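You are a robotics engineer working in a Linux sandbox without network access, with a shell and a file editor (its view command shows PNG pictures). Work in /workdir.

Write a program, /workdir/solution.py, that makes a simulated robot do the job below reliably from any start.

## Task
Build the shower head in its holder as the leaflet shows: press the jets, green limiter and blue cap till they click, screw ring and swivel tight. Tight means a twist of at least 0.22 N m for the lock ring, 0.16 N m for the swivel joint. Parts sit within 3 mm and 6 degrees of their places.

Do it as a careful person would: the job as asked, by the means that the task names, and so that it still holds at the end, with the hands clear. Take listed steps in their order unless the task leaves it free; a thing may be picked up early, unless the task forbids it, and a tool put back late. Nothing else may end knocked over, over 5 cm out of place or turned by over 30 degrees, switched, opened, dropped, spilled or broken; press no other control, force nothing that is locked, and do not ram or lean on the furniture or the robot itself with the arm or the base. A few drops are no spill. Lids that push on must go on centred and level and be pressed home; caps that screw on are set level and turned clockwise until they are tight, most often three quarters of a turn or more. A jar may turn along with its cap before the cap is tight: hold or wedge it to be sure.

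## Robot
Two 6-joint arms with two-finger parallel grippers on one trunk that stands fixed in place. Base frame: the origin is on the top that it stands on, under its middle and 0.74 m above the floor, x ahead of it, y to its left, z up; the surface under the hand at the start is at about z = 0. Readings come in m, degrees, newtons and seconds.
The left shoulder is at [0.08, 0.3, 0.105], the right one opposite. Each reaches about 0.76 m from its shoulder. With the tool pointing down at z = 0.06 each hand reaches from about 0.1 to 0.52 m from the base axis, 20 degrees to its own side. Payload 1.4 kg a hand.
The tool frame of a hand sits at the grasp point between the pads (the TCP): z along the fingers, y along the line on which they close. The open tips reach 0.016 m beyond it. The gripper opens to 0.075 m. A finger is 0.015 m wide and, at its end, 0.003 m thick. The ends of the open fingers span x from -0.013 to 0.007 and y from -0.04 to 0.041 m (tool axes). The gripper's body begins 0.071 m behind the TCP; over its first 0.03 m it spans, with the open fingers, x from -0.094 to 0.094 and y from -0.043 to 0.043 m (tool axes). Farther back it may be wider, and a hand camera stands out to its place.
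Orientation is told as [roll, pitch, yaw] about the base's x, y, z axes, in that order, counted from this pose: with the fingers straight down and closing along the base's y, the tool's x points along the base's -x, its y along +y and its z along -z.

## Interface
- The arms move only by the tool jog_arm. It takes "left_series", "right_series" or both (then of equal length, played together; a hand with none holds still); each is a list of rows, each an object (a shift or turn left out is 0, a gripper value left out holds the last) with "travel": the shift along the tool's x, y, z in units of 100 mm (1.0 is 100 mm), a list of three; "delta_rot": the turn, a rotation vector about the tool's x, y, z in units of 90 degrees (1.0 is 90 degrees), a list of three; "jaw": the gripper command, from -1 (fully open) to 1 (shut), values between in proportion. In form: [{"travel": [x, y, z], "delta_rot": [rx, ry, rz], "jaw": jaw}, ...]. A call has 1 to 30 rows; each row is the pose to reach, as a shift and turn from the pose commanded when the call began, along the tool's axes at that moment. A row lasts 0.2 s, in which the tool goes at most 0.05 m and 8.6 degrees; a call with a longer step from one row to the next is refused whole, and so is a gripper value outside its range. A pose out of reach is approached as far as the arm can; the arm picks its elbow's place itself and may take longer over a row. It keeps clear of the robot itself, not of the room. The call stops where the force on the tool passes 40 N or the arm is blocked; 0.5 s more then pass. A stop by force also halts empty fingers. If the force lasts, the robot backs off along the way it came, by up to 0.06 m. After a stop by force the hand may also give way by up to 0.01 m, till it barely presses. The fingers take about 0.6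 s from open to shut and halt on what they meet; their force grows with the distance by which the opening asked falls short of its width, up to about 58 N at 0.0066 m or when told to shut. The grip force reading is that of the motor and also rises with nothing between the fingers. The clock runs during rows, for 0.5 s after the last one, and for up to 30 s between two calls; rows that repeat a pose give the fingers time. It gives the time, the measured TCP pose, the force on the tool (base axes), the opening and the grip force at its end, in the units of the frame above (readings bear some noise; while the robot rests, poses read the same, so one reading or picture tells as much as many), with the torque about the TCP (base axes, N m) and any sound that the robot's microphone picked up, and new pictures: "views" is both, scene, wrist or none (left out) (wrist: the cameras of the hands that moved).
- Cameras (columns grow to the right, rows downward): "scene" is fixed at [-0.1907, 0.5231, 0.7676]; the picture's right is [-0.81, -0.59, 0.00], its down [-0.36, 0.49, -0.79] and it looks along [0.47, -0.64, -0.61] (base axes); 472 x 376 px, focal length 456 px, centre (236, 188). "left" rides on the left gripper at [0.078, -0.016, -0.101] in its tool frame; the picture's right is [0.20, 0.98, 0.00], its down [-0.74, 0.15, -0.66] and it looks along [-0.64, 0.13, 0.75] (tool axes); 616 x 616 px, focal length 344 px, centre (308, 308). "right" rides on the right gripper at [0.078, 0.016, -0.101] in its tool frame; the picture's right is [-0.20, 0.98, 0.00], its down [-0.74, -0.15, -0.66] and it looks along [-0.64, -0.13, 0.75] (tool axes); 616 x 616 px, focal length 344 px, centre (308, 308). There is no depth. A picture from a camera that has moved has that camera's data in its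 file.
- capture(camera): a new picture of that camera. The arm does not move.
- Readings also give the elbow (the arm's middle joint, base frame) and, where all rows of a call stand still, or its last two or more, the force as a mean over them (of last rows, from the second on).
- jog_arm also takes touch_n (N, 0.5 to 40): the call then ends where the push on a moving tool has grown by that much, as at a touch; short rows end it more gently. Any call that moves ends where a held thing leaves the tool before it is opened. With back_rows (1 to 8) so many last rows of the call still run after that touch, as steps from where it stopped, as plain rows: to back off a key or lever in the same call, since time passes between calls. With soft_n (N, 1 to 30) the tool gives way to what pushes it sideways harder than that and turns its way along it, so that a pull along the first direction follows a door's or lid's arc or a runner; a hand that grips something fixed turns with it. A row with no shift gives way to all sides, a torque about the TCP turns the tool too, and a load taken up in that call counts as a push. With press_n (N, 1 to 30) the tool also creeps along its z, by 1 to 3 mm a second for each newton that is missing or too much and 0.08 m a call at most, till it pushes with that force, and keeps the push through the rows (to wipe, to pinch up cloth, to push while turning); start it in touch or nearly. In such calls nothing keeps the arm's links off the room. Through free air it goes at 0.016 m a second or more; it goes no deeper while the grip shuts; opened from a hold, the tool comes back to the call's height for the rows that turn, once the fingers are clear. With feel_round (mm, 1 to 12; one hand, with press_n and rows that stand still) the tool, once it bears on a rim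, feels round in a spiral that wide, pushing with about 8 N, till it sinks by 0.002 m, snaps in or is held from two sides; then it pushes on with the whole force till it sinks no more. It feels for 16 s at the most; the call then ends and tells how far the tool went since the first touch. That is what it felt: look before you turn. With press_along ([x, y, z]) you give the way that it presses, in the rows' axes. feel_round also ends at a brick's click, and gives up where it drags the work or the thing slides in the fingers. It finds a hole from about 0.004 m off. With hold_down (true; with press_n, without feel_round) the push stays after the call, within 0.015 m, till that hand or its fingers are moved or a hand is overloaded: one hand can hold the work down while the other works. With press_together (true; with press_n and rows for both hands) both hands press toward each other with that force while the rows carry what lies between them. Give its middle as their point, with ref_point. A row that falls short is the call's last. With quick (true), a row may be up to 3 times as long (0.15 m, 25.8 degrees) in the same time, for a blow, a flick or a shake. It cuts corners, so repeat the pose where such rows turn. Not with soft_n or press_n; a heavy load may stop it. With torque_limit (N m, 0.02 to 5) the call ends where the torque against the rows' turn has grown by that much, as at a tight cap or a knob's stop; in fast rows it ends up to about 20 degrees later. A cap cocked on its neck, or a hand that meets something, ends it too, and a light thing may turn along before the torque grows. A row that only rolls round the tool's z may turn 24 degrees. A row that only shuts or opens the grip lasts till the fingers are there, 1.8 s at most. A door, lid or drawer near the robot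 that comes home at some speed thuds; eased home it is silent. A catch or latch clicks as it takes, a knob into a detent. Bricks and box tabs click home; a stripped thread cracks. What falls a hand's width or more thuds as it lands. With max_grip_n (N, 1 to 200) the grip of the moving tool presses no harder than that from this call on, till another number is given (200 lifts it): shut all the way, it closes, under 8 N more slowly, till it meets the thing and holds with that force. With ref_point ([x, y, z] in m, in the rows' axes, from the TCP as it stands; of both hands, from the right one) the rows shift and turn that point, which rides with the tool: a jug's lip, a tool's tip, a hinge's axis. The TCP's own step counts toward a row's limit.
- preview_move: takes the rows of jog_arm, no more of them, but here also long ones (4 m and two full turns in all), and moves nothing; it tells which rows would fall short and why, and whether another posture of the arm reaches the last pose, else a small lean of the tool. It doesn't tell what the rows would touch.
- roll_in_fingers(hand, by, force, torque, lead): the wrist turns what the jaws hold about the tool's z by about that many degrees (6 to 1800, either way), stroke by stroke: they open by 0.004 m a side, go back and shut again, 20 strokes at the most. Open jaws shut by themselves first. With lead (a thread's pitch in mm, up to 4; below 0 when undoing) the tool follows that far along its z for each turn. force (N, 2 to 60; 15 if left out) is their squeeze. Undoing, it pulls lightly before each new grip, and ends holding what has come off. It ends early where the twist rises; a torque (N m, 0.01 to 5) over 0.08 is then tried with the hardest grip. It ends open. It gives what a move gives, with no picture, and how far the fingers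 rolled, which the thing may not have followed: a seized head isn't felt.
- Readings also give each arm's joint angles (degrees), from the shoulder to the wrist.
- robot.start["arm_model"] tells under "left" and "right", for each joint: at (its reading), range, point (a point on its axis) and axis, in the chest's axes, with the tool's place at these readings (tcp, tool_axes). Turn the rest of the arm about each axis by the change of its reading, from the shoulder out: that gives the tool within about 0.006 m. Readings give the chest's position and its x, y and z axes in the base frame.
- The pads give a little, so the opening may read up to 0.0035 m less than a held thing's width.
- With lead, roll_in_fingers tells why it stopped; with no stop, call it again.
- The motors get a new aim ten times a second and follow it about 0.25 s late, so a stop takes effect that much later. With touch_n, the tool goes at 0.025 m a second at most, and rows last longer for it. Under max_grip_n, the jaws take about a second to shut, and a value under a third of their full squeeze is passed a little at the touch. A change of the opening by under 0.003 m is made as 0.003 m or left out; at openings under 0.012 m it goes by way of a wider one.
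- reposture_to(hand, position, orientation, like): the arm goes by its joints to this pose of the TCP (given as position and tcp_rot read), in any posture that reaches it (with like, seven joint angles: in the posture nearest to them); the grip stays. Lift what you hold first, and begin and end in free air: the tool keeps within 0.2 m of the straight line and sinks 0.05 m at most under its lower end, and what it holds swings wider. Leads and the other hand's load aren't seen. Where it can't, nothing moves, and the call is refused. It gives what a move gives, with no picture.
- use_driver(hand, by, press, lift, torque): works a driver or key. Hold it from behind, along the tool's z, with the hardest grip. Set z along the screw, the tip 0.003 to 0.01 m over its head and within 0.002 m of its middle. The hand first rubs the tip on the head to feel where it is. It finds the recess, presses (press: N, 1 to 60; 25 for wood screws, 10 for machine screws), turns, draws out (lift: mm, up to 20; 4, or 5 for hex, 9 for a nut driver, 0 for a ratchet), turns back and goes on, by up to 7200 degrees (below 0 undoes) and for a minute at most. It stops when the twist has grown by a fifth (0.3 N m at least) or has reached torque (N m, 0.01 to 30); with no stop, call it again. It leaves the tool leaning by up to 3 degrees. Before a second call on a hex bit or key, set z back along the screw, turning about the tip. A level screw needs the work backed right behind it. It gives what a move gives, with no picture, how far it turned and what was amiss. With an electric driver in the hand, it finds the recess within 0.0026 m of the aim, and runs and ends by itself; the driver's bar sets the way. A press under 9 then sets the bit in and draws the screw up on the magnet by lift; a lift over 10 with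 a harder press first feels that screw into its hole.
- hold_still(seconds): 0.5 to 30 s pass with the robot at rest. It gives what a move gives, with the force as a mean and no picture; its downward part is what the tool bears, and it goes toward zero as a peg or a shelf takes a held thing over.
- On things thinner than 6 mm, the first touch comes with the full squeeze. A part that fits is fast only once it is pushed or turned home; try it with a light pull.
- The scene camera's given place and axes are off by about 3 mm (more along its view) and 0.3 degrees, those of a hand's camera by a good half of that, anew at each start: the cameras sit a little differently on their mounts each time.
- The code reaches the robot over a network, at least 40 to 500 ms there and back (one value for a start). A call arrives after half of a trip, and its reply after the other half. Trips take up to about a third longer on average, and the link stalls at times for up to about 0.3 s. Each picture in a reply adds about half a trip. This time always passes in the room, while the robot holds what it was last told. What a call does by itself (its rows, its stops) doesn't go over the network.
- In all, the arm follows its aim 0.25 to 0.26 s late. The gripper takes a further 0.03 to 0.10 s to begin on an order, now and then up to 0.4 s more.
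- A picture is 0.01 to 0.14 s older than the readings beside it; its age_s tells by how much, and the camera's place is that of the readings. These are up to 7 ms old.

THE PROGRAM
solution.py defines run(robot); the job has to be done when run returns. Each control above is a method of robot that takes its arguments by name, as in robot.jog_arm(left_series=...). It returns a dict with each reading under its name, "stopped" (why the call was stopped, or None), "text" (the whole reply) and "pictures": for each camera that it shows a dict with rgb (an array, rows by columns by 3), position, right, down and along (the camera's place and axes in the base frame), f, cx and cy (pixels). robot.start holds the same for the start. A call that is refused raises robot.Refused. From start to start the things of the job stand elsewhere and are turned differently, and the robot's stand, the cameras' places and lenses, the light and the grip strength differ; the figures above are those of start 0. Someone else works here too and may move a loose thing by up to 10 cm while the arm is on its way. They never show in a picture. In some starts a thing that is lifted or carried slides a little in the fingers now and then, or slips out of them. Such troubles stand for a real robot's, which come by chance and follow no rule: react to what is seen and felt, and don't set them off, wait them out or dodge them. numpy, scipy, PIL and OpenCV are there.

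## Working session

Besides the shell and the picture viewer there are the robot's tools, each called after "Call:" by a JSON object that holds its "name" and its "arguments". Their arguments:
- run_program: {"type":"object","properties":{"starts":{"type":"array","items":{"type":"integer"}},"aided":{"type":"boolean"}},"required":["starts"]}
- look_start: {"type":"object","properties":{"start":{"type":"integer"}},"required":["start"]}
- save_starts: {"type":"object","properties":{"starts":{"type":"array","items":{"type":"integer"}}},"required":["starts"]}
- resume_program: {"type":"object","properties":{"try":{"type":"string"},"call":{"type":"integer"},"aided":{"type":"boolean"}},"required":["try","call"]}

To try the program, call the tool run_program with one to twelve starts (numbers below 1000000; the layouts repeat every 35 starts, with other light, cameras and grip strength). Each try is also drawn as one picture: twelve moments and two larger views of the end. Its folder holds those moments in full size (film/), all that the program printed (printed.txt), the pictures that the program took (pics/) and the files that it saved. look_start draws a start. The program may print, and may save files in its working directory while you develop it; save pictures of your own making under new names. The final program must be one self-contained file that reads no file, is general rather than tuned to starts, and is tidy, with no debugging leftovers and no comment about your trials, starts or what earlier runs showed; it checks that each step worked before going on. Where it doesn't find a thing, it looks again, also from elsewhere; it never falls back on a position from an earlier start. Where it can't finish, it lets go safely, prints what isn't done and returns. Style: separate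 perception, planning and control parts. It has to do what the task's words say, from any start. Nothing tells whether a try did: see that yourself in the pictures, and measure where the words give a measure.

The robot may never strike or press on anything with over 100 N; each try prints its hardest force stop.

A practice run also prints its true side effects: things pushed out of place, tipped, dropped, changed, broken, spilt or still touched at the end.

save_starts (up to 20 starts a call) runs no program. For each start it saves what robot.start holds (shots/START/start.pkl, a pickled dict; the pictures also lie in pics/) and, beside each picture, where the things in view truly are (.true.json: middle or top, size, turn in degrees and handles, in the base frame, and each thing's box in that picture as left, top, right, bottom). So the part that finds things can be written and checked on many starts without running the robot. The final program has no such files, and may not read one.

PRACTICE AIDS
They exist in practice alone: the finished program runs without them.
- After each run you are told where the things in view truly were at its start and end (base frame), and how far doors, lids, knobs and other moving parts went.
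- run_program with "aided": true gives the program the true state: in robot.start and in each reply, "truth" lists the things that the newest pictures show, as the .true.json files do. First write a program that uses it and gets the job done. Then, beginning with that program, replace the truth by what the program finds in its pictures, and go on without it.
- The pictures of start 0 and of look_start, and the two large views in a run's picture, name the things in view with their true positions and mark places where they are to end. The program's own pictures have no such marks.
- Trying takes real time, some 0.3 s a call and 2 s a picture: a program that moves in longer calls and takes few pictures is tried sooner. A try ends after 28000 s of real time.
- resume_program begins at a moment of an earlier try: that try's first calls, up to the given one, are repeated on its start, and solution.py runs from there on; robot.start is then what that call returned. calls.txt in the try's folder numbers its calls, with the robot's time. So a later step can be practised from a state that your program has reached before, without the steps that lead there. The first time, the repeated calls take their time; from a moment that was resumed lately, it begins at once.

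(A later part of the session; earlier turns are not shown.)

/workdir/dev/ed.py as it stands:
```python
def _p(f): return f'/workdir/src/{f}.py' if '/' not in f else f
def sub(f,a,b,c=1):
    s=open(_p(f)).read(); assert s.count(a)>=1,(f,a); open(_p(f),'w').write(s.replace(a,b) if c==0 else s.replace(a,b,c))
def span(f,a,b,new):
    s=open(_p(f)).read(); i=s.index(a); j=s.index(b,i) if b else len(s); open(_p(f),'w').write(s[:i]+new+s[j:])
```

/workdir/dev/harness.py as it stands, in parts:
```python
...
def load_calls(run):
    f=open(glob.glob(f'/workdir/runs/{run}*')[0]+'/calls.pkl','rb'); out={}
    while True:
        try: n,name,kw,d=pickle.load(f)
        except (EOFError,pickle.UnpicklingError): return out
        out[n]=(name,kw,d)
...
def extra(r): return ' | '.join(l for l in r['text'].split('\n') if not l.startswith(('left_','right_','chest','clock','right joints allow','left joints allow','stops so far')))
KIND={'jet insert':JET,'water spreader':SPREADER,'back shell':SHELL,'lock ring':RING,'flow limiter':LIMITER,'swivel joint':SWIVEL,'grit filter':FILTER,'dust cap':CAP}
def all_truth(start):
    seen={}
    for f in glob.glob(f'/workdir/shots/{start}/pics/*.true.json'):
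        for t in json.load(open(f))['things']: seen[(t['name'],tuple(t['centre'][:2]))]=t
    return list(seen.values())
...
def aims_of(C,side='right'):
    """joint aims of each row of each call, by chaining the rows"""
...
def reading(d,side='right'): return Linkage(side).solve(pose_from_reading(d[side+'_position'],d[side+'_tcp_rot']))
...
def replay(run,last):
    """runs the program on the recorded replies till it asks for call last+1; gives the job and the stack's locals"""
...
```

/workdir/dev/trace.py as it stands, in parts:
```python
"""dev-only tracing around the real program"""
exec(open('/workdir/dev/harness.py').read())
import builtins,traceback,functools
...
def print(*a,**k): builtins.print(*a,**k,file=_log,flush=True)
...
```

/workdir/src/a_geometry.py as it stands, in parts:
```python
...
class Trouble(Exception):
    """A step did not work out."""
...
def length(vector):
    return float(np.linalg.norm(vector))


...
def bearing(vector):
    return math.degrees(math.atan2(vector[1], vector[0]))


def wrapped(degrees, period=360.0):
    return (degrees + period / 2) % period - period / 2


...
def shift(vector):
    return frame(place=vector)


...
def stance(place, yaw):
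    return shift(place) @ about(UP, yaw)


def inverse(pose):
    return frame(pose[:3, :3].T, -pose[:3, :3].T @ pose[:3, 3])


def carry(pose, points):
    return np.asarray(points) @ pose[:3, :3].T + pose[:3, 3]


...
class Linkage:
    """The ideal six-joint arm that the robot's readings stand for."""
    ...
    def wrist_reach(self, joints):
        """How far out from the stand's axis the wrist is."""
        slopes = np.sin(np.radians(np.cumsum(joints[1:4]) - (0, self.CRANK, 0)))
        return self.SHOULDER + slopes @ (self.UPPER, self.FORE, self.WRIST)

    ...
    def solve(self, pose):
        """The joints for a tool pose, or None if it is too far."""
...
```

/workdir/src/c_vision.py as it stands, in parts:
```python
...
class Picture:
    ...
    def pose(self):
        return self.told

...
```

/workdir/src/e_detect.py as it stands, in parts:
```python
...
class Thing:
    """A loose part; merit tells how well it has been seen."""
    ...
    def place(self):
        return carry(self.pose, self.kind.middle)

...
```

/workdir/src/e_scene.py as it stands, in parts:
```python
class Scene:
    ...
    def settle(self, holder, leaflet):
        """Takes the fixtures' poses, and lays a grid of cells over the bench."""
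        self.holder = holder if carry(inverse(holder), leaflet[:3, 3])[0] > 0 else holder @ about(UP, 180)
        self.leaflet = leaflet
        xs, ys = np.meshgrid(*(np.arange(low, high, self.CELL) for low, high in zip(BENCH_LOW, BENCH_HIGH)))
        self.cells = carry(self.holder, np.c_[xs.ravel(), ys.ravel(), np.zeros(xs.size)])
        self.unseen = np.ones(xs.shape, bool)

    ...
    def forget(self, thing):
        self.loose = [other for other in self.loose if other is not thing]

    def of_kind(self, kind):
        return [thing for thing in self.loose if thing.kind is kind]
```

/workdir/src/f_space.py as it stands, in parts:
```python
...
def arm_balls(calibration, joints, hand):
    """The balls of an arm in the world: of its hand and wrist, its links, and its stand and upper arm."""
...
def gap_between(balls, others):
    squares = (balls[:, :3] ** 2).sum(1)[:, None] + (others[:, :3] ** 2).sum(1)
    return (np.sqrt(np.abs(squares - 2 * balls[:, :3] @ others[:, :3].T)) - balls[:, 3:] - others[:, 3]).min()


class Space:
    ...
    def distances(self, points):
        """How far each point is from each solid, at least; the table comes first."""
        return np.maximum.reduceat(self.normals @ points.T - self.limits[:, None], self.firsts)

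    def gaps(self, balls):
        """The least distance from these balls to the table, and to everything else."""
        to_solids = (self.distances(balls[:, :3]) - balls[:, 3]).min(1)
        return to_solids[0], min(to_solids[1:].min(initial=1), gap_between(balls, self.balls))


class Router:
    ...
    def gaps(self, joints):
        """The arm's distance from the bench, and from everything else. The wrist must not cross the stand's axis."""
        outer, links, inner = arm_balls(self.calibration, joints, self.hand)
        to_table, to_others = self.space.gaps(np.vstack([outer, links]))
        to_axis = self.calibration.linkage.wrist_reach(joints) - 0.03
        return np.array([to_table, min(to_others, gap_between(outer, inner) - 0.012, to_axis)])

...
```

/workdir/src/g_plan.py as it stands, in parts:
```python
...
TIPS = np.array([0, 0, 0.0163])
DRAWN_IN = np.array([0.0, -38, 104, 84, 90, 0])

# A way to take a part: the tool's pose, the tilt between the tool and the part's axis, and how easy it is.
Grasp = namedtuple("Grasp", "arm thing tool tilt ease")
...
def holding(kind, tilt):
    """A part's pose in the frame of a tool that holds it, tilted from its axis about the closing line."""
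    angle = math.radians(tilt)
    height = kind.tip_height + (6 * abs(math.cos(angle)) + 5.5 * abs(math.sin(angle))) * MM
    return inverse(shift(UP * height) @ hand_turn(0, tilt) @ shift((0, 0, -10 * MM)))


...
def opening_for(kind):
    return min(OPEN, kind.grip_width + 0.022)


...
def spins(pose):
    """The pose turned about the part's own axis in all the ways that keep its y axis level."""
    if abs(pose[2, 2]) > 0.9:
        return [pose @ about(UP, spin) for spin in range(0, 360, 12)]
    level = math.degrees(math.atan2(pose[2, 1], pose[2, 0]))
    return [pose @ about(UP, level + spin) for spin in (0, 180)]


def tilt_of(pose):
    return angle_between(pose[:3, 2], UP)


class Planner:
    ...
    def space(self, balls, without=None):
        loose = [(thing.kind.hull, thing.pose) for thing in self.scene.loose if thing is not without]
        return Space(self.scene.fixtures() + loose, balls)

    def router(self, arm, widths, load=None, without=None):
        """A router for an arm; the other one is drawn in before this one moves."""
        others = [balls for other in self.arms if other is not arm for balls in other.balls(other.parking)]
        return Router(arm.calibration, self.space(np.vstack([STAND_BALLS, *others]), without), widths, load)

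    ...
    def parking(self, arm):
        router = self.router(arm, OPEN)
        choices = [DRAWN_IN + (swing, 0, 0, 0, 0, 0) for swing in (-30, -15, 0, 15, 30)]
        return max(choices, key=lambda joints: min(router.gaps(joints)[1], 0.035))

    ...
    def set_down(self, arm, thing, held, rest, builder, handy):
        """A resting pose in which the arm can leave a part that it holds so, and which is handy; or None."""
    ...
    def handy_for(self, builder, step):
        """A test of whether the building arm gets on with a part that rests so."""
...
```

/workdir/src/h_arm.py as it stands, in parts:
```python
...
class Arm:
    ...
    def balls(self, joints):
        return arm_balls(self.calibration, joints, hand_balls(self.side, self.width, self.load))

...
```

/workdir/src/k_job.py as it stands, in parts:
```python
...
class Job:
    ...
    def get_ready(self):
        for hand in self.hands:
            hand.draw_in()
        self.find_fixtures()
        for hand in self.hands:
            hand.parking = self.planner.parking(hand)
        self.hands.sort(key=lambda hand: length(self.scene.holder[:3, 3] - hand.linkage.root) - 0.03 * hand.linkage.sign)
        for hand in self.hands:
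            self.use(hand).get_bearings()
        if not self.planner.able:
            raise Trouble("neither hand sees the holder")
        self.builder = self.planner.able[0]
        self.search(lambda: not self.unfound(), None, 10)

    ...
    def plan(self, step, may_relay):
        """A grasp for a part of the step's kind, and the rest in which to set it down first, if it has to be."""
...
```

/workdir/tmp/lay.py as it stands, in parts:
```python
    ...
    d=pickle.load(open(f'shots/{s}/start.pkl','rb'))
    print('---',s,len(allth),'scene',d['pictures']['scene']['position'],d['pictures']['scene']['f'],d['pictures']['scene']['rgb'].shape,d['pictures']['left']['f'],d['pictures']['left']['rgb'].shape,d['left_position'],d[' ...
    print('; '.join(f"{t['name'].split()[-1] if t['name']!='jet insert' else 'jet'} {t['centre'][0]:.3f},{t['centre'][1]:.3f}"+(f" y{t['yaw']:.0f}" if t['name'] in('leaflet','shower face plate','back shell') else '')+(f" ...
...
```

```bash
cd /workdir; export OMP_NUM_THREADS=1; grep -n -A14 "has been moved" runs/034_start17/log.txt | head -24 | cut -c1-330; echo; grep -B2 -A50 "in_place limiter True fast True" runs/034_start19/log.txt | cut -c1-220 | head -40; echo; tail -32 runs/034_start20/log.txt | cut -c1-260 | head -20; echo; grep -B6 -A14 "gripped as planned" runs/034_start16/log.txt | cut -c1-220
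```

```text
39:Trying again: the jet has been moved.
40-#85 search True loc(-141 -80 5)48 swi(-6 -114 16)29 lim(-94 -201 8)20 spr(-33 178 6)81 she(31 -257 24)48 fil(79 287 11)12 cap(97 149 8)62 jet(-68 418 11)45
41-#85 plan jet (-68 418 11) tilt0 0 by right tilt 45 ease 24.8 direct
42-      #86 !! right hand out of reach, approached as far as the arm can: row 2 (row 2: the arm would meet the other arm; short by 0.008 m and 0.0 degrees)
43-Trying again: the right arm was stopped on its way.
44-#87 plan jet (-68 418 11) tilt0 0 by right tilt 45 ease 24.8 direct
45-      #88 !! right hand out of reach, approached as far as the arm can: row 1 (row 1: the arm would meet the other arm; short by 0.021 m and 0.0 degrees)
46-Trying again: the right arm was stopped on its way.
47-#89 plan jet (-68 418 11) tilt0 0 by right tilt 45 ease 24.8 direct
48-      #90 !! right hand out of reach, approached as far as the arm can: row 1 (row 1: the arm would meet the other arm; short by 0.017 m and 0.0 degrees)
49-Trying again: the right arm was stopped on its way.
50-#91 plan jet (-68 418 11) tilt0 0 by right tilt 45 ease 24.8 direct
51-      #92 !! right hand out of reach, approached as far as the arm can: row 1 (row 1: the arm would meet the other arm; short by 0.022 m and 0.0 degrees)
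52-Trying again: the right arm was stopped on its way.
53-#93 plan jet (-68 418 11) tilt0 0 by right tilt 45 ease 24.8 direct

#241 push True F [0.1, 0.3, 13.9] (1.0 0.4 -3.0)
#245 sight_mark holder q0.77/130 guide q0.00/6 mark (0.5 -0.3 -0.1) plate (0.3 -0.0) -0.1
#245 in_place limiter True fast True h -0.5 q0.88/48 T(-1 -2 96)/0
Trying again: no swivel lies where it can be taken.
Trying again: no swivel lies where it can be taken.
#250 plan swivel (112 -49 16) tilt0 92 by left tilt -52 ease 16.8 relay to 0
#252 hover_over REPLAN
Trying again: no swivel lies where it can be taken.
Trying again: no swivel lies where it can be taken.
#256 plan swivel (111 -49 18) tilt0 92 by right tilt -52 ease 16.2 relay to 0
#258 hover_over REPLAN
Trying again: no swivel lies where it can be taken.
#261 plan swivel (109 -49 16) tilt0 92 by left tilt -52 ease 13.5 relay to 0
#263 hover_over REPLAN
Trying again: no swivel lies where it can be taken.
#265 plan swivel (111 -49 17) tilt0 92 by right tilt -52 ease 15.5 relay to 0
Trying again: the swivel isn't where it was seen.
#270 search True fil(133 220 10)29 cap(-154 151 9)94 swi(108 -46 15)6
#270 plan swivel (108 -46 15) tilt0 92 by left tilt -52 ease 13.6 relay to 0
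#272 hover_over REPLAN
Trying again: no swivel lies where it can be taken.
#275 plan swivel (110 -50 16) tilt0 92 by left tilt -52 ease 13.0 relay to 0
#276 hover_over REPLAN
Trying again: no swivel lies where it can be taken.
#278 plan swivel (110 -49 16) tilt0 92 by left tilt -52 ease 13.5 relay to 0
#279 hover_over REPLAN
#279 plan swivel (-187 454 14) tilt0 92 by left tilt -52 ease 21.9 relay to 0
Trying again: the swivel has been moved.
#282 search True fil(133 220 10)29 cap(-154 151 9)94 swi(109 -49 16)33
Trying again: no swivel lies where it can be taken.
#285 plan swivel (-189 509 17) tilt0 92 by left tilt 92 ease 25.5 relay to 92
Trying again: the swivel has been moved.
Giving up: the swivel has been moved. Not done: swivel, filter, cap.
cpu 59

#47 sight_mark holder q0.75/240 guide q0.85/182 mark (0.2 -0.1 0.1) plate (-0.0 -0.1) -0.0
#48   load (-1.0 0.3 28.5) ax(0.1 0.1) d(-0.1 0.0 0.1) 0.0deg q0.80/41 0.80 w 0.0205
#48 line_up yaw 98 stroke 0 ease 25.1
#50 enter (-1.0 1.5 -6.2)
#54 push True F [-0.5, -0.9, 14.0] (-1.5 2.2 -0.9)
#58 sight_mark holder q0.80/252 guide q0.86/177 mark (-0.5 0.5 -0.4) plate (-0.0 -0.0) 0.0
#58 in_place jet True fast True h 0.8 q0.85/43 T(-35 25 23)/0
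#58 plan jet (58 361 9) tilt0 0 by right tilt 0 ease 47.5 direct
#65 close_on (-0.9 -0.0 28.7) ax(0.1 0.0) q0.88/70 w 0.0201
#66   load (-1.2 0.2 27.9) ax(0.1 0.1) d(-0.3 0.2 -0.8) 0.1deg q0.98/39 0.98 w 0.0201
#68   load (-1.0 0.1 27.6) ax(0.2 0.1) d(0.2 -0.1 -0.3) 0.1deg q0.81/39 0.84 w 0.0201
#68 sight_mark holder q0.67/214 guide q0.83/157 mark (0.2 0.2 -0.3) plate (-0.0 -0.0) 0.0
#69   load (-0.9 0.1 27.5) ax(0.2 0.1) d(0.1 0.0 -0.1) 0.1deg q0.81/39 0.81 w 0.0201
#69 line_up yaw -102 stroke 0 ease 25.1
#71 enter (-0.6 0.1 -5.9)
#76 push True F [0.5, -0.7, 18.4] (-1.1 -1.2 -1.3)
#80 sight_mark holder q0.70/216 guide q0.86/150 mark (-0.2 0.0 -0.5) plate (-0.1 0.0) -0.1
#80 in_place jet True fast True h 0.3 q0.86/43 T(-33 -43 23)/0
Trying again: no jet lies where it can be taken.
Trying again: no jet lies where it can be taken.

#252 push True F [0.4, 0.4, 13.3] (1.2 -0.8 -1.9)
#256 sight_mark holder q0.97/84 guide q0.00/1 mark (0.3 -0.0 0.1) plate (-0.0 -0.0) 0.0
#256 in_place limiter True fast True h 0.1 q0.97/57 T(0 10 96)/0
#256 plan swivel (110 -121 16) tilt0 92 by left tilt -52 ease 12.1 relay to 0
#258 hover_over REPLAN
#258 plan swivel (109 -142 17) tilt0 92 by right tilt -52 ease 20.1 relay to 0
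Trying again: the swivel wasn't gripped as planned.
#267 search True fil(62 152 10)30 cap(-112 263 9)31 swi(110 -114 14)16
#267 plan swivel (110 -114 14) tilt0 92 by left tilt -46 ease 11.8 relay to 0
#274 close_on (-35.2 0.0 43.8) ax(41.1 -0.0) q0.68/151 w 0.0291
#275   load (-36.3 0.0 43.3) ax(40.9 -0.7) d(-1.1 0.0 -0.6) 0.7deg q0.68/98 0.67 w 0.0291
#276   load (-36.0 -0.0 43.4) ax(40.4 -0.9) d(0.3 -0.1 0.1) 0.8deg q0.52/95 0.55 w 0.0291
#280 put_down (-20 -190 0) now swi(-19 -190 27)24/0 T(-19 -180 27)/0
#280 plan swivel (-19 -190 27) tilt0 0 by right tilt 30 ease 49.1 direct
#288 close_on (23.6 0.0 52.0) ax(-28.7 -0.0) q0.64/206 w 0.0288
#289   load (23.2 -0.0 51.8) ax(-27.6 0.5) d(-0.4 -0.0 -0.2) 1.3deg q0.76/154 0.76 w 0.0288
#290   load (23.1 0.0 52.0) ax(-27.5 0.5) d(-0.1 0.1 0.2) 0.1deg q0.77/154 0.76 w 0.0288
#290 sight_mark holder q0.94/55 guide q0.83/68 mark (0.5 0.3 0.3) plate (-0.0 -0.0) 0.0
#291   load (23.2 0.0 52.0) ax(-27.6 0.4) d(0.1 0.0 -0.1) 0.0deg q0.78/154 0.78 w 0.0288
#291 line_up yaw 47 stroke 90 ease 29.8
#293 enter (-1.6 -0.6 -11.0)
```

View /workdir/runs/034_start20/film.png

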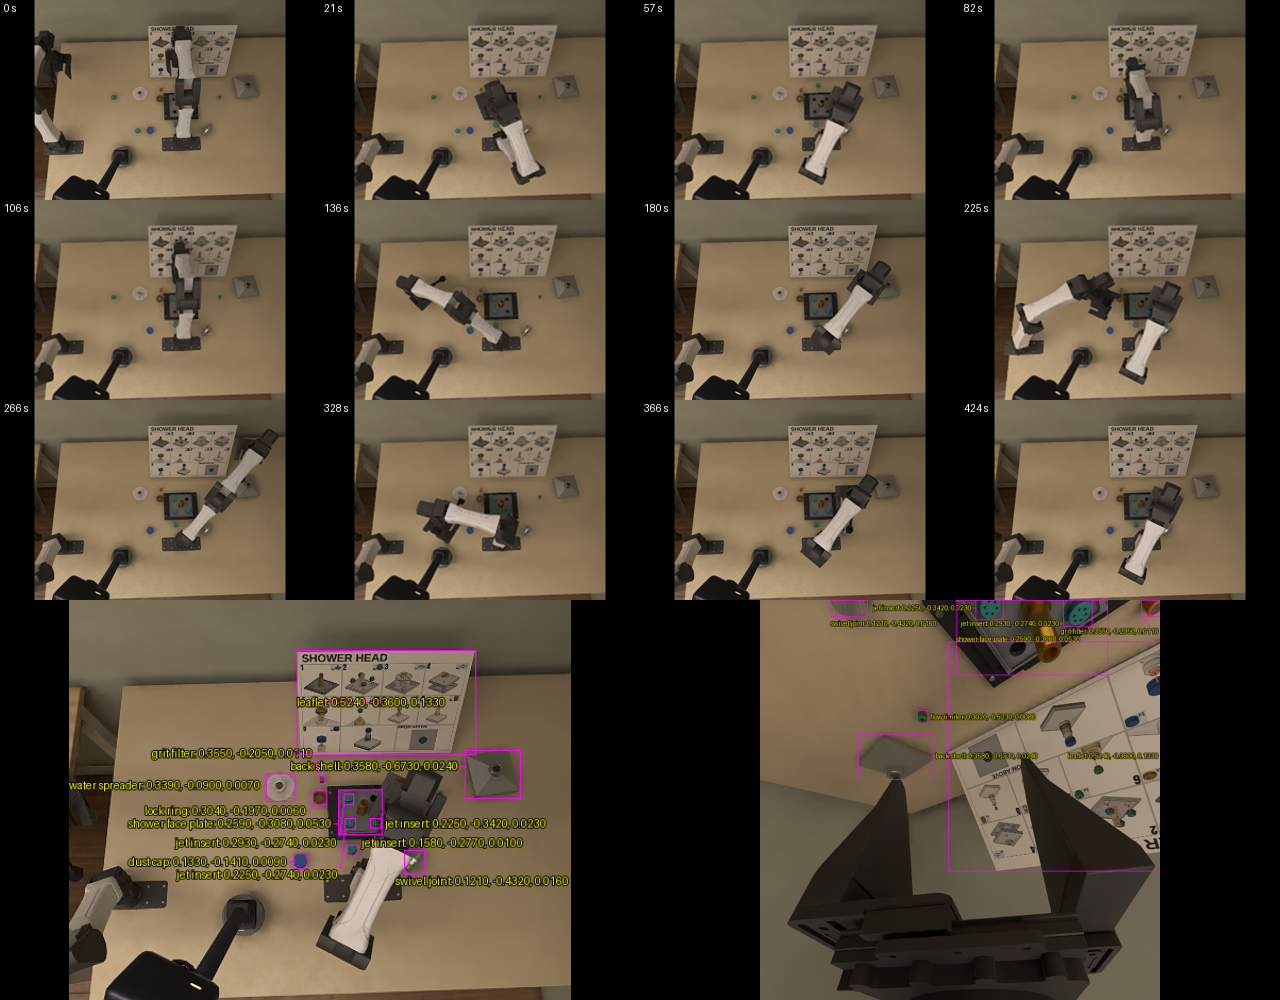

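```bash
cd /workdir; export OMP_NUM_THREADS=1; cat > /tmp/t.py <<'E'
exec(open('/workdir/dev/harness.py').read())
C=load_calls('034_start17')
job,fr=replay('034_start17',85)
R,L=sorted(job.hands,key=lambda h:h.side!='right')
print('left',L.joints,L.parking)
A=aims_of(C)
for n in range(82,89):
    name,kw,d=C[n]
    if 'right_position' not in d: continue
    print(n,name,list(kw)[:1],d.get('right_position'),d.get('right_tcp_rot'),d['left_position'],reading(d),extra(d))
    for q in [reading(d)]+A.get(n,[])[:3]:
        print('    ',q,[[round(gap_between(a,b),3) for b in L.balls(L.joints)] for a in R.balls(q)[:2]])
E
python3 /tmp/t.py; ls shots | tr '\n' ' '
```

```text
Trying again: the jet has been moved.
left [-14.52 -38.08 103.81  84.22  90.17   0.23] [-15. -38. 104.  84.  90.   0.]
82 jog_arm ['right_series'] [0.3252, -0.1397, 0.0871] [-4.7, -30.8, 53.0] [0.1934, 0.3355, 0.2364] [ 30.15  -9.52 124.6   34.53  82.95 -19.64] 
     [ 30.15  -9.52 124.6   34.53  82.95 -19.64] [[np.float64(0.386), np.float64(0.457), np.float64(0.39)], [np.float64(0.416), np.float64(0.441), np.float64(0.447)]]
     [ 30.72  -8.18 129.78  27.27  82.94 -19.15] [[np.float64(0.39), np.float64(0.463), np.float64(0.384)], [np.float64(0.414), np.float64(0.444), np.float64(0.436)]]
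     [ 30.72  -8.76 128.41  29.23  82.94 -19.15] [[np.float64(0.388), np.float64(0.46), np.float64(0.385)], [np.float64(0.414), np.float64(0.443), np.float64(0.439)]]
     [ 29.96  -9.28 127.    31.16  82.94 -19.15] [[np.float64(0.389), np.float64(0.462), np.float64(0.39)], [np.float64(0.417), np.float64(0.444), np.float64(0.444)]]
83 jog_arm ['right_series'] [0.3253, -0.1396, 0.0872] [-4.7, -30.8, 53.0] [0.1934, 0.3355, 0.2364] [ 30.15  -9.5  124.56  34.55  82.96 -19.63] 
     [ 30.15  -9.5  124.56  34.55  82.96 -19.63] [[np.float64(0.386), np.float64(0.457), np.float64(0.39)], [np.float64(0.416), np.float64(0.441), np.float64(0.447)]]
     [ 29.96 -10.12 124.05  34.95  82.94 -20.05] [[np.float64(0.385), np.float64(0.456), np.float64(0.391)], [np.float64(0.417), np.float64(0.441), np.float64(0.449)]]
     [ 29.96 -10.12 124.05  34.95  82.94 -20.05] [[np.float64(0.385), np.float64(0.456), np.float64(0.391)], [np.float64(0.417), np.float64(0.441), np.float64(0.449)]]
84 jog_arm ['right_series'] [0.3142, 0.2761, 0.0965] [-4.9, -48.7, 75.7] [0.1934, 0.3356, 0.2364] [66.01 51.22 48.62 31.32 87.61 -6.38] 
     [66.01 51.22 48.62 31.32 87.61 -6.38] [[np.float64(0.078), np.float64(0.21), np.float64(0.142)], [np.float64(0.108), np.float64(0.203), np.float64(0.195)]]
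     [ 31.27 -10.83 121.71  40.08  80.76 -12.98] [[np.float64(0.376), np.float64(0.447), np.float64(0.386)], [np.float64(0.413), np.float64(0.434), np.float64(0.449)]]
     [ 32.58 -11.53 119.37  45.2   78.57  -5.9 ] [[np.float64(0.368), np.float64(0.436), np.float64(0.382)], [np.float64(0.41), np.float64(0.427), np.float64(0.447)]]
     [ 33.88 -12.24 117.03  50.32  76.39   1.17] [[np.float64(0.361), np.float64(0.426), np.float64(0.365)], [np.float64(0.408), np.float64(0.42), np.float64(0.445)]]
85 jog_arm ['right_series'] [0.3186, 0.274, 0.1478] [-5.3, -48.9, 76.0] [0.1934, 0.3355, 0.2364] [65.55 56.37 27.2  47.37 87.41 -6.86] 
     [65.55 56.37 27.2  47.37 87.41 -6.86] [[np.float64(0.061), np.float64(0.18), np.float64(0.153)], [np.float64(0.104), np.float64(0.177), np.float64(0.226)]]
     [66.23 52.19 46.21 33.61 87.99 -7.04] [[np.float64(0.075), np.float64(0.208), np.float64(0.141)], [np.float64(0.105), np.float64(0.199), np.float64(0.194)]]
     [66.23 52.48 44.05 35.48 87.99 -7.04] [[np.float64(0.071), np.float64(0.203), np.float64(0.141)], [np.float64(0.103), np.float64(0.195), np.float64(0.198)]]
     [66.23 52.9  41.65 37.47 87.99 -7.04] [[np.float64(0.067), np.float64(0.198), np.float64(0.141)], [np.float64(0.102), np.float64(0.191), np.float64(0.202)]]
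86 jog_arm ['right_series'] [0.2959, 0.2998, 0.1193] [-5.4, -48.6, 76.1] [0.1934, 0.3356, 0.2364] [68.84 62.95 21.02 47.21 89.94 -4.79] right hand out of reach, approached as far as the arm can: row 2 (row 2: the arm would meet the other arm; short by 0.008 m and 0.0 degrees)
     [68.84 62.95 21.02 47.21 89.94 -4.79] [[np.float64(0.039), np.float64(0.174), np.float64(0.12)], [np.float64(0.077), np.float64(0.167), np.float64(0.185)]]
     [67.5  60.15 24.94 46.38 89.31 -5.43] [[np.float64(0.048), np.float64(0.179), np.float64(0.133)], [np.float64(0.086), np.float64(0.173), np.float64(0.199)]]
     [69.67 63.37 22.5  45.05 90.62 -3.81] [[np.float64(0.038), np.float64(0.175), np.float64(0.112)], [np.float64(0.071), np.float64(0.166), np.float64(0.173)]]
     [71.83 66.59 20.06 43.72 91.94 -2.2 ] [[np.float64(0.022), np.float64(0.174), np.float64(0.092)], [np.float64(0.057), np.float64(0.16), np.float64(0.147)]]
87 reposture_to ['hand'] [0.2963, 0.2999, 0.1208] [-5.3, -48.7, 76.1] [0.1934, 0.3356, 0.2364] [68.77 63.68 19.26 48.15 89.78 -4.83] 
     [68.77 63.68 19.26 48.15 89.78 -4.83] [[np.float64(0.039), np.float64(0.174), np.float64(0.121)], [np.float64(0.077), np.float64(0.167), np.float64(0.186)]]
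88 jog_arm ['right_series'] [0.2958, 0.2997, 0.1138] [-5.2, -48.0, 76.1] [0.1934, 0.3356, 0.2364] [68.81 63.83 20.19 47.77 89.77 -4.87] right hand out of reach, approached as far as the arm can: row 1 (row 1: the arm would meet the other arm; short by 0.021 m and 0.0 degrees)
     [68.81 63.83 20.19 47.77 89.77 -4.87] [[np.float64(0.042), np.float64(0.178), np.float64(0.12)], [np.float64(0.076), np.float64(0.169), np.float64(0.182)]]
     [70.34 64.77 21.02 45.46 90.94 -3.49] [[np.float64(0.034), np.float64(0.175), np.float64(0.105)], [np.float64(0.066), np.float64(0.164), np.float64(0.165)]]
     [71.83 66.58 21.02 43.71 91.94 -2.2 ] [[np.float64(0.024), np.float64(0.178), np.float64(0.091)], [np.float64(0.058), np.float64(0.163), np.float64(0.144)]]
     [71.83 66.58 21.02 43.71 91.94 -2.2 ] [[np.float64(0.024), np.float64(0.178), np.float64(0.091)], [np.float64(0.058), np.float64(0.163), np.float64(0.144)]]
0 1 10 11 12 13 14 15 16 17 18 19 2 20 21 22 23 24 25 26 27 28 29 3 30 31 32 33 34 4 5 6 7 8 9 
```

```bash
cd /workdir; export OMP_NUM_THREADS=1; cat > /tmp/t.py <<'E'
exec(open('/workdir/dev/harness.py').read())
C=load_calls('034_start13')
for n in (36,82):
    for t in C[n][2]['truth']:
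        if t.get('tilt'): print(n,t)
for s in range(35):
    T=all_truth(s); names=[t['name'] for t in T]
    miss=[k for k in KIND if names.count(k)<(4 if k=='jet insert' else 1)]
    if miss or 'leaflet' not in names or 'shower face plate' not in names: print(s,miss,'leaflet' in names,'shower face plate' in names)
print([t for t in all_truth(19) if t['name'] in('swivel joint','leaflet','shower face plate')])
E
python3 /tmp/t.py
```

```text
36 {'name': 'jet insert', 'centre': [0.132, -0.114, 0.013], 'size': [0.027, 0.027, 0.02], 'yaw': 173.0, 'tilt': 58, 'foot_top_z': [-0.008, 0.034]}
36 {'name': 'swivel joint', 'centre': [0.16, -0.256, 0.016], 'size': [0.032, 0.032, 0.054], 'yaw': -59.0, 'tilt': 92, 'foot_top_z': [-0.001, 0.033]}
82 {'name': 'jet insert', 'centre': [0.233, -0.042, 0.013], 'size': [0.027, 0.027, 0.02], 'yaw': -113.0, 'tilt': 104, 'foot_top_z': [-0.007, 0.033]}
82 {'name': 'swivel joint', 'centre': [0.16, -0.256, 0.016], 'size': [0.032, 0.032, 0.054], 'yaw': -59.0, 'tilt': 92, 'foot_top_z': [-0.001, 0.033]}
0 ['swivel joint'] True True
2 ['lock ring', 'flow limiter', 'grit filter'] True True
5 ['lock ring'] True True
10 ['lock ring'] True True
13 ['flow limiter'] True True
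22 ['lock ring'] True True
25 ['water spreader'] True True
28 ['jet insert', 'lock ring'] True True
31 ['flow limiter'] True True
32 ['jet insert', 'lock ring', 'flow limiter', 'swivel joint', 'grit filter'] True True
[{'name': 'swivel joint', 'centre': [0.466, -0.057, 0.016], 'size': [0.032, 0.032, 0.054], 'yaw': -112.0, 'tilt': 92, 'foot_top_z': [-0.001, 0.033]}, {'name': 'shower face plate', 'centre': [0.36, -0.008, 0.053], 'size': [0.12, 0.12, 0.082], 'yaw': -90.0, 'tilt': 0, 'foot_top_z': [0.012, 0.094]}, {'name': 'leaflet', 'centre': [0.612, -0.035, 0.133], 'size': [0.42, 0.193, 0.265], 'yaw': -88.0, 'tilt': 0, 'foot_top_z': [0.0, 0.265], 'box': [0, 291, 178, 616]}]
```

```bash
cd /workdir; export OMP_NUM_THREADS=1; cat dev/det_test.py | cut -c1-220; cat > /tmp/t.py <<'E'
exec(open('/workdir/dev/harness.py').read())
import io,contextlib
for run,n in (('034_start14',24),('034_start15',24),('034_start19',24),('034_start21',24),('034_start16',24)):
    with contextlib.redirect_stdout(io.StringIO()): job,fr=replay(run,n)
    s=int(run.split('start')[1])
    for t in job.scene.of_kind(SWIVEL):
        T=[x for x in all_truth(s) if x['name']=='swivel joint'][0]
        print(run,t.place,T['centre'],round(bearing(t.pose[:,2])),T['yaw'],round(wrapped(bearing(t.pose[:,2])-T['yaw'])),round(t.merit))
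E
python3 /tmp/t.py
```

```text
exec(open('/workdir/dev/harness.py').read())
ims=[]
for s in map(int,sys.argv[2:]):
    d=survey_data(f'026_start{s}'); S=Scene(); S.holder=d['H']; P=d['pics']; cal=d['calibration']; t0=time.time()
    S.masks(P[5])
    S.leaflet=find_leaflet(P[:5],[S.masks(p) for p in P[:5]],S.holder); L=[t for t in d['truth'] if t['name']=='leaflet'][0]; e0=(S.leaflet[:2,3]-L['centre'][:2])*1e3
    for p in P[5:10]: S.refine_leaflet(p)
    print('==',s,'leaflet',e0,(S.leaflet[:2,3]-L['centre'][:2])*1e3,round(wrapped(bearing(S.leaflet[:,0])-L['yaw']-90),1))
    lc=Calibration(Linkage('left'),d['left'][0]); lb=np.vstack([STAND_BALLS,*arm_balls(lc,d['left'][1],hand_balls('left',OPEN,None))]); line_=[]; seen={}; sw=[]
    note=S.note
    def judge(t):
        T=min((u for u in d['truth'] if u['name'] in KIND),key=lambda u:length(t.place[:2]-u['centre'][:2])); e=length(t.place[:2]-T['centre'][:2])*1e3
        ye=wrapped(bearing(t.pose[:,0])-T['yaw'],90) if t.kind is SHELL else 0
        return T,e,ye,KIND[T['name']] is not t.kind or e>15 or abs(ye)>10 or (t.kind is SWIVEL)==t.upright
    def spy(t):
        T,e,ye,bad=judge(t)
        if bad: print('  BAD',k,t.kind.name,t.place*1e3,T['name'],round(e),round(ye),t.upright,round(t.merit))
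        else: seen.setdefault(id(T),[]).append(e)
        if t.kind is SWIVEL and not bad: sw.append((round(bearing(t.pose[:,2])),round(t.merit)))
        note(t)
    S.note=spy
    for k,p in enumerate(P):
        S.update(p,np.vstack([lb,*arm_balls(cal,p.joints,hand_balls('right',OPEN,None))[1:]])); line_.append(len(S.loose))
    print(line_,f'{time.time()-t0:.1f}s',' '.join(f"{KIND[T['name']].name[:3]}:{len(seen.get(id(T),[]))}/{max(seen.get(id(T),[0])):.0f}" for T in d['truth'] if T['name'] in KIND))
    print('  swivel',sw,'final bad',[t.kind.name for t in S.loose if judge(t)[3]])
034_start14 [ 0.63 -0.32  0.02] [0.636, -0.317, 0.016] -161 -160.0 -1 19
034_start15 [ 0.19 -0.42  0.02] [0.187, -0.42, 0.016] -95 -94.0 -1 31
034_start19 [ 0.47 -0.05  0.02] [0.466, -0.057, 0.016] -112 -112.0 0 37
034_start21 [ 0.45 -0.23  0.02] [0.45, -0.229, 0.016] 83 85.0 -2 41
034_start16 [ 0.47 -0.14  0.02] [0.47, -0.13, 0.016] 90 89.0 1 37
```

```bash
cd /workdir; export OMP_NUM_THREADS=1; cat > /tmp/e.py <<'E'
exec(open('/workdir/dev/ed.py').read())
sub('g_plan','''DRAWN_IN = np.array([0.0, -38, 104, 84, 90, 0])
''','''DRAWN_IN = np.array([0.0, -38, 104, 84, 90, 0])
RAISED = np.array([0.0, -20, 50, 75, 90, 0])
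''')
sub('g_plan','''        """A router for an arm; the other one is drawn in before this one moves."""
        others = [balls for other in self.arms if other is not arm for balls in other.balls(other.parking)]''',
'''        """A router for an arm; the other one is parked before this one moves, and gets a wide berth."""
        others = [balls + (0, 0, 0, 0.04) for other in self.arms if other is not arm
                  for balls in other.balls(other.parking)]''')
sub('g_plan','choices = [DRAWN_IN + (swing, 0, 0, 0, 0, 0) for swing in (-30, -15, 0, 15, 30)]','choices = [RAISED + (swing, 0, 0, 0, 0, 0) for swing in (-15, 0, -30, 15, 30)]')
sub('g_plan','min(router.gaps(joints)[1], 0.035))','min(router.gaps(joints)[1], 0.03))')
sub('k_job','''            hand.parking = self.planner.parking(hand)
''','''            hand.parking = self.planner.parking(hand)
''')
E
python3 /tmp/e.py; cat > dev/bench.py <<'E'
"""offline planner check from the true layouts: bench.py LAYOUTS [moves]"""
exec(open('/workdir/dev/harness.py').read())
class Fake:
    class Refused(Exception): pass
    def __init__(s,start): s.start=pickle.load(open(f'/workdir/shots/{start}/start.pkl','rb'))
def job_for(s):
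    job=Job(Fake(s)); T=all_truth(s); S=job.scene
    H=[t for t in T if t['name']=='shower face plate'][0]; L=[t for t in T if t['name']=='leaflet'][0]
    S.settle(stance((*H['centre'][:2],0),H['yaw']+90),stance((*L['centre'][:2],0),L['yaw']+90))
    for t in T:
        k=KIND.get(t['name'])
        if k: S.loose.append(Thing(k,stance((*t['centre'][:2],0),t['yaw'])@k.rests[1 if k is SWIVEL else 0],20))
    for h in job.hands: h.calibration.views=[0]*5; h.joints=DRAWN_IN
    for h in job.hands: h.parking=h.joints=job.planner.parking(h)
    job.hands.sort(key=lambda hand: length(S.holder[:3,3]-hand.linkage.root)-0.03*hand.linkage.sign)
    job.builder=job.active=job.hands[0]
    return job
def hp(job,p): return '('+' '.join(f'{x:.0f}' for x in carry(inverse(job.scene.holder),p)[:2]*1e3)+')'
def play(job,step):
    S,P=job.scene,job.planner; out=''
    for relays in range(5):
        grasp,rest=job.plan(step,relays==0); job.active=grasp.arm; th=grasp.thing
        out+=f"{grasp.arm.side[0]}{grasp.tilt:.0f}/{grasp.ease:.0f}"
        S.forget(th)
        if rest is None: return out
        pose=P.set_down(grasp.arm,th,inverse(grasp.tool)@th.pose,rest,job.builder,P.handy_for(job.builder,step))
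        if pose is None: raise Trouble('no spot')
        out+=f'>{tilt_of(rest):.0f} '; S.loose.append(Thing(th.kind,pose,20))
    raise Trouble('loops')
def bench(s,mutate=None):
    job=job_for(s); S=job.scene; line_=[]; bad=[]
    if mutate: mutate(job)
    for step in STEPS:
        if S.of_kind(step.kind):
            t0=time.time(); where=' '.join(hp(job,t.place)+(f'/{tilt_of(t.pose):.0f}@{bearing(t.pose[:,2]):.0f}' if not t.upright else '') for t in S.of_kind(step.kind))
            try: line_.append(play(job,step))
            except Trouble as e: line_.append('FAIL'); bad.append(f'{step.kind.name} {where} {e}'[:110]); [S.forget(t) for t in S.of_kind(step.kind)[:1]]
            if time.time()-t0>12: line_[-1]+=f'[{time.time()-t0:.0f}s]'
        S.built.append(Thing(step.kind,S.holder@shift(step.spot+UP*step.home)))
    return line_,bad
if __name__=='__main__':
    for s in eval(sys.argv[1]):
        l,b=bench(s); print(s,' | '.join(l),*['\n     '+x for x in b],flush=True)
E
(python3 dev/bench.py 'range(0,35,2)' > /tmp/b0.txt 2>&1 &  python3 dev/bench.py 'range(1,35,2)' > /tmp/b1.txt 2>&1; wait); cat /tmp/b0.txt /tmp/b1.txt
```

```text
0 r0/53 | r0/51 | r-10/37 | r38/24>0 r0/50 | r10/42 | r10/46 | r10/50 | r10/52 | r10/48 | r10/44
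2 r10/51 | r10/48 | r38/37 | FAIL | r10/41 | r10/46 | r-52/21>0 r10/56 | r10/45 
     jet (-167 -31) no jet lies where it can be taken
4 r10/51 | r0/49 | r38/40 | r45/26 | r20/35 | r10/42 | r0/45 | r10/51 | r-52/22>0 r20/54 | l30/38 | l30/36
6 r10/51 | r10/46 | r38/38 | l0/25>0 r0/50 | r30/23>0 r10/41 | r10/43 | r10/50 | r10/51 | FAIL | r20/43 | r38/33 
     swivel (-184 -108)/92@-104 no swivel lies where it can be taken
8 l0/49 | l0/48 | l10/46 | l10/48 | l10/41 | l10/43 | l20/44 | l20/47 | r52/22>0 r20/52 | r20/45 | l20/38
10 r0/52 | r0/51 | r0/45 | r10/47 | r38/28 | r10/45 | r10/51 | r-52/26>0 r10/55 | r30/41 | r20/43
12 r0/52 | r0/50 | r0/46 | r30/24>0 r0/51 | r10/40 | r10/44 | r0/51 | r10/49 | l-52/20>0 r10/55 | r20/46 | r20/42
14 r0/50 | r0/49 | r0/45 | l-10/39 | l20/35 | r20/38 | r10/49 | r10/49 | r-52/22>0 r20/53 | r20/44 | r-10/21>0 r20/43
16 r10/49 | l30/45 | l0/48 | l10/46 | l10/37 | r20/42 | r20/45 | r10/47 | l-46/15>0 r20/51 | l20/44 | l20/41
18 r0/51 | r0/49 | r0/47 | r10/47 | r10/40 | r10/43 | r0/51 | r10/51 | r52/19>0 r10/56 | r10/48 | r10/45
20 r0/53 | r0/50 | r0/47 | FAIL | r10/42 | r20/40 | r0/46 | r10/51 | FAIL | r20/48 | r10/44 
     jet (-102 31) no jet lies where it can be taken 
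     swivel (-139 -124)/92@135 no swivel lies where it can be taken
22 r0/53 | r0/51 | r0/50 | FAIL | r10/41 | r10/45 | r10/51 | r75/21>92 r52/19>0 r10/57 | r10/47 | r30/34 
     jet (-175 7) no jet lies where it can be taken
24 r10/48 | r-10/41 | r30/43 | r30/35 | l30/29 | r10/43 | r10/51 | r10/50 | r-92/21>92 r-52/27>0 r20/54 | r20/47 | r20/42
26 r10/51 | r10/47 | r30/44 | r38/31 | r10/41 | r10/42 | r10/50 | r10/51 | r52/20>0 r20/54 | r20/45 | r30/38
28 r10/52 | r10/48 | r38/28 | r10/46 | r10/50 | r75/19>92 r52/20>0 r10/56 | r20/45 | r20/42
30 r10/49 | l30/45 | l0/48 | l10/47 | l20/36 | r20/40 | r10/45 | r10/48 | l127/20>92 r52/20>0 r20/51 | r20/46 | l20/40
32 l-10/43 | l30/44 | r10/42 | r10/42 | r38/32
34 l0/46 | r30/43 | l0/26>0 r38/30 | l10/23>0 l-10/38 | l0/25>0 l30/34 | FAIL | FAIL | l30/38 | r-52/25>0 l30/43 | l30/37 | l30/35 
     shell (34 -177) no shell lies where it can be taken 
     lock ring (-94 -227) no lock ring lies where it can be taken
1 r10/51 | r10/46 | r30/43 | l20/24>0 r0/50 | r20/36 | r10/43 | r10/50 | r10/49 | r52/22>0 r20/54 | l30/39 | r20/42
3 r10/50 | r0/48 | r30/44 | r45/28 | r30/31 | r10/43 | FAIL | r10/51 | r-92/23>92 r-52/27>0 r20/54 | r20/45 | r20/42 
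     lock ring (-206 -240) no lock ring lies where it can be taken
5 r0/51 | r0/50 | l10/25>0 r0/46 | r45/28 | r30/23>0 r10/41 | r10/43 | r10/50 | r52/17>0 r20/54 | r20/45 | r20/44
7 r10/49 | r0/49 | l0/49 | l10/46 | l10/38 | r20/39 | r20/44 | r10/47 | r52/22>0 r20/51 | l20/44 | l20/41
9 r0/51 | r0/49 | l10/48 | l10/45 | l20/38 | r10/44 | l20/44 | r10/50 | r-52/22>0 r20/54 | r20/45 | r20/42
11 l30/41 | r30/42 | r10/25>0 r45/30 | FAIL | r30/23>0 r38/27 | FAIL | FAIL | r20/24>0 r45/35 | l-75/23>92 r-52/19>0 r45/35 | r0/26>0 r45/31 | r0/24>0 r45/29 
     jet (-7 -133) no jet lies where it can be taken 
     shell (67 -229) no shell lies where it can be taken 
     lock ring (-126 -175) no lock ring lies where it can be taken
13 r0/52 | r0/50 | r0/49 | r10/48 | r30/32 | r10/45 | r0/52 | r52/14>0 r10/56 | r10/46 | r20/42
15 r0/52 | r10/47 | r0/44 | r-10/41 | r30/31 | r10/45 | r10/49 | r10/49 | r75/25>92 r52/20>0 r10/55 | r20/47 | r10/43
17 r10/51 | r10/47 | r30/43 | r45/28 | r10/39 | r10/44 | r10/50 | r10/51 | FAIL | r38/34 | r20/40 
     swivel (-6 -114)/92@160 no swivel lies where it can be taken
19 l0/49 | l30/45 | l0/47 | l10/44 | l10/38 | r20/41 | r10/46 | r10/48 | FAIL | l20/44 | l20/41 
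     swivel (106 -49)/92@-112 no swivel lies where it can be taken
21 r0/53 | r0/51 | r0/51 | r0/51 | r20/37 | r10/44 | r0/52 | r10/50 | r-92/22>92 r-52/27>0 r10/56 | r10/47 | r10/45
23 r0/51 | r10/44 | r38/38 | r45/27 | r10/38 | r10/43 | r10/50 | r10/49 | FAIL | r20/46 | r20/42 
     swivel (14 -147)/92@-8 no swivel lies where it can be taken
25 r0/49 | r0/46 | r0/46 | r30/24>0 r10/49 | r38/32 | r10/47 | r10/50 | FAIL | r20/46 | r20/43 
     swivel (-111 -169)/92@-5 no swivel lies where it can be taken
27 r0/51 | r0/50 | l10/48 | l10/45 | l20/37 | r10/43 | r10/50 | r10/49 | r-92/17>92 r-52/27>0 r20/54 | l20/43 | l20/41
29 r0/52 | r0/49 | r0/46 | r10/47 | r30/23>0 r10/42 | r10/47 | r10/50 | r10/51 | FAIL | r20/45 | r20/43 
     swivel (-185 -6)/92@-102 no swivel lies where it can be taken
31 r10/49 | r0/47 | r30/42 | r38/34 | r20/36 | r10/42 | r20/44 | r75/25>92 r52/20>0 r20/54 | r20/45 | l20/23>0 r20/43
33 r10/48 | l30/45 | l0/49 | l10/47 | l10/37 | r20/41 | r20/46 | r10/47 | r-52/23>0 r20/51 | r20/45 | l20/43
```

```bash
cd /workdir; export OMP_NUM_THREADS=1; cat > /tmp/t.py <<'E'
__name__='x'
exec(open('/workdir/dev/bench.py').read())
def why(router,tool,rises=(0.01,HOVER)):
    cal=router.calibration; J=[cal.solve(shift(UP*r)@tool) for r in (0,*rises)]
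    if any(j is None for j in J): return 'far'
    room=min(map(cal.linkage.room,J))
    if room<1.5: return 'lim'+str(int(np.argmin(np.min([np.minimum(j-Linkage.LOW,Linkage.HIGH-j) for j in J],0)))+1)+f'{room:.0f}'
    best=(1,'')
    for j in J:
        o,l,i=arm_balls(cal,j,router.hand); B=np.vstack([o,l]); D=(router.space.distances(B[:,:3])-B[:,3]).min(1)
        best=min(best,(D[1:].min(),f'solid{D[1:].argmin()}'),(gap_between(B,router.space.balls),'balls'),(gap_between(o,i)-.012,'self'),(cal.linkage.wrist_reach(j)-.03,'axis'),(D[0]+.0015,'table'))
    return f'{best[1]}:{best[0]*1e3:.0f}'
for s,kind,where in ((17,SWIVEL,None),(19,SWIVEL,None),(23,SWIVEL,None),(25,SWIVEL,None),(29,SWIVEL,None),(20,SWIVEL,None),(6,SWIVEL,None),(2,JET,(-167,-31)),(20,JET,(-102,31)),(22,JET,(-175,7)),(3,RING,None)):
    job=job_for(s); S=job.scene; P=job.planner
    for step in STEPS:
        if step.kind is kind: break
        S.built.append(Thing(step.kind,S.holder@shift(step.spot+UP*step.home))); [S.forget(t) for t in S.of_kind(step.kind)]
    th=min(S.of_kind(kind),key=lambda t:length(carry(inverse(S.holder),t.place)[:2]*1e3-(where or (0,0))))
    print(s,kind.name,th.place[:2],[round(length((th.place-h.linkage.root)[:2]),3) for h in job.hands])
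    for arm in job.hands:
        r=P.router(arm,opening_for(kind),without=th); out=[]
        for tilt in ((-52,52,-75,75,-92,92,-110,110,-127,127) if kind is SWIVEL else (-45,-30,-15,0,15,30,45,55)):
            W=[why(r,p@inverse(holding(kind,tilt))) for p in spins(th.pose) if (p@inverse(holding(kind,tilt)))[2,2]<-.4]
            num=[w for w in W if ':' in w]
            out.append(f"{tilt}:"+(max(num,key=lambda w:float(w.split(':')[1])) if num else ','.join(sorted(set(W))[:1])))
        print('    ',arm.side,*out)
E
python3 /tmp/t.py
```

```text
17 swivel [ 0.35 -0.22] [0.304, 0.599]
     right -52:solid0:-3 52:lim6-4 -75:solid0:-3 75:lim6-12 -92:solid0:-2 92:lim6-19 -110:solid0:-3 110:lim6-28 -127:lim4-9 127:lim6-36
     left -52:solid0:-3 52:lim6-16 -75:far 75:far -92:far 92:far -110:far 110:far -127:far 127:far
19 swivel [ 0.47 -0.06] [0.473, 0.541]
     right -52:solid0:-3 52:lim6-16 -75:solid0:-3 75:lim6-16 -92:far 92:lim6-20 -110:far 110:lim6-26 -127:far 127:far
     left -52:far 52:far -75:far 75:far -92:far 92:far -110:far 110:far -127:solid8:-20 127:far
23 swivel [ 0.37 -0.26] [0.317, 0.638]
     right -52:lim6-52 52:far -75:lim6-48 75:lim4-3 -92:lim6-44 92:table:10 -110:lim6-42 110:table:9 -127:lim6-41 127:table:9
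     left -52:far 52:far -75:far 75:far -92:far 92:far -110:far 110:far -127:far 127:far
25 swivel [ 0.44 -0.3 ] [0.383, 0.714]
     right -52:far 52:far -75:lim6-58 75:far -92:lim6-57 92:table:10 -110:lim6-57 110:table:9 -127:lim6-57 127:table:9
     left -52:far 52:far -75:far 75:far -92:far 92:far -110:far 110:far -127:far 127:far
29 swivel [ 0.17 -0.21] [0.144, 0.527]
     right -52:self:-25 52:self:-39 -75:self:-17 75:self:-39 -92:self:-19 92:self:-38 -110:self:-4 110:lim6-20 -127:self:1 127:lim6-35
     left -52:far 52:far -75:far 75:far -92:far 92:far -110:lim6-35 110:far -127:lim6-36 127:balls:-34
20 swivel [ 0.12 -0.43] [0.145, 0.735]
     right -52:self:-58 52:lim1-45 -75:self:-66 75:lim61 -92:self:-48 92:lim6-28 -110:self:-20 110:lim6-42 -127:self:-5 127:lim6-49
     left -52:far 52:far -75:far 75:far -92:far 92:far -110:far 110:far -127:far 127:far
6 swivel [ 0.18 -0.22] [0.143, 0.529]
     right -52:self:-26 52:self:-41 -75:self:-20 75:self:-41 -92:self:-21 92:lim61 -110:self:-6 110:lim6-21 -127:self:-0 127:lim6-36
     left -52:far 52:far -75:far 75:far -92:far 92:far -110:lim6-32 110:far -127:lim6-33 127:balls:-34
2 jet [ 0.14 -0.24] [0.103, 0.545]
     right -45:self:-4 -30:self:-1 -15:self:-1 0:self:-10 15:self:-26 30:self:-28 45:self:-58 55:lim1-48
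     left -45:balls:-12 -30:balls:-23 -15:far 0:far 15:far 30:balls:-47 45:balls:-12 55:balls:-12
20 jet [ 0.16 -0.28] [0.101, 0.585]
     right -45:solid1:-10 -30:self:-5 -15:self:-10 0:self:-14 15:self:-27 30:self:-31 45:lim2-2 55:lim6-18
     left -45:far -30:far -15:far 0:far 15:far 30:far 45:balls:-37 55:balls:-25
22 jet [ 0.14 -0.25] [0.09, 0.556]
     right -45:solid5:-15 -30:solid5:-11 -15:self:-13 0:self:-24 15:self:-37 30:self:-49 45:lim1-36 55:lim1-43
     left -45:balls:-24 -30:balls:-33 -15:far 0:far 15:far 30:balls:-68 45:balls:-27 55:balls:-24
3 lock ring [ 0.15 -0.35] [0.106, 0.655]
     right -45:self:2 -30:self:2 -15:self:-2 0:self:-12 15:self:-22 30:self:-31 45:self:-54 55:lim1-26
     left -45:far -30:far -15:far 0:far 15:far 30:far 45:far 55:balls:-57
```

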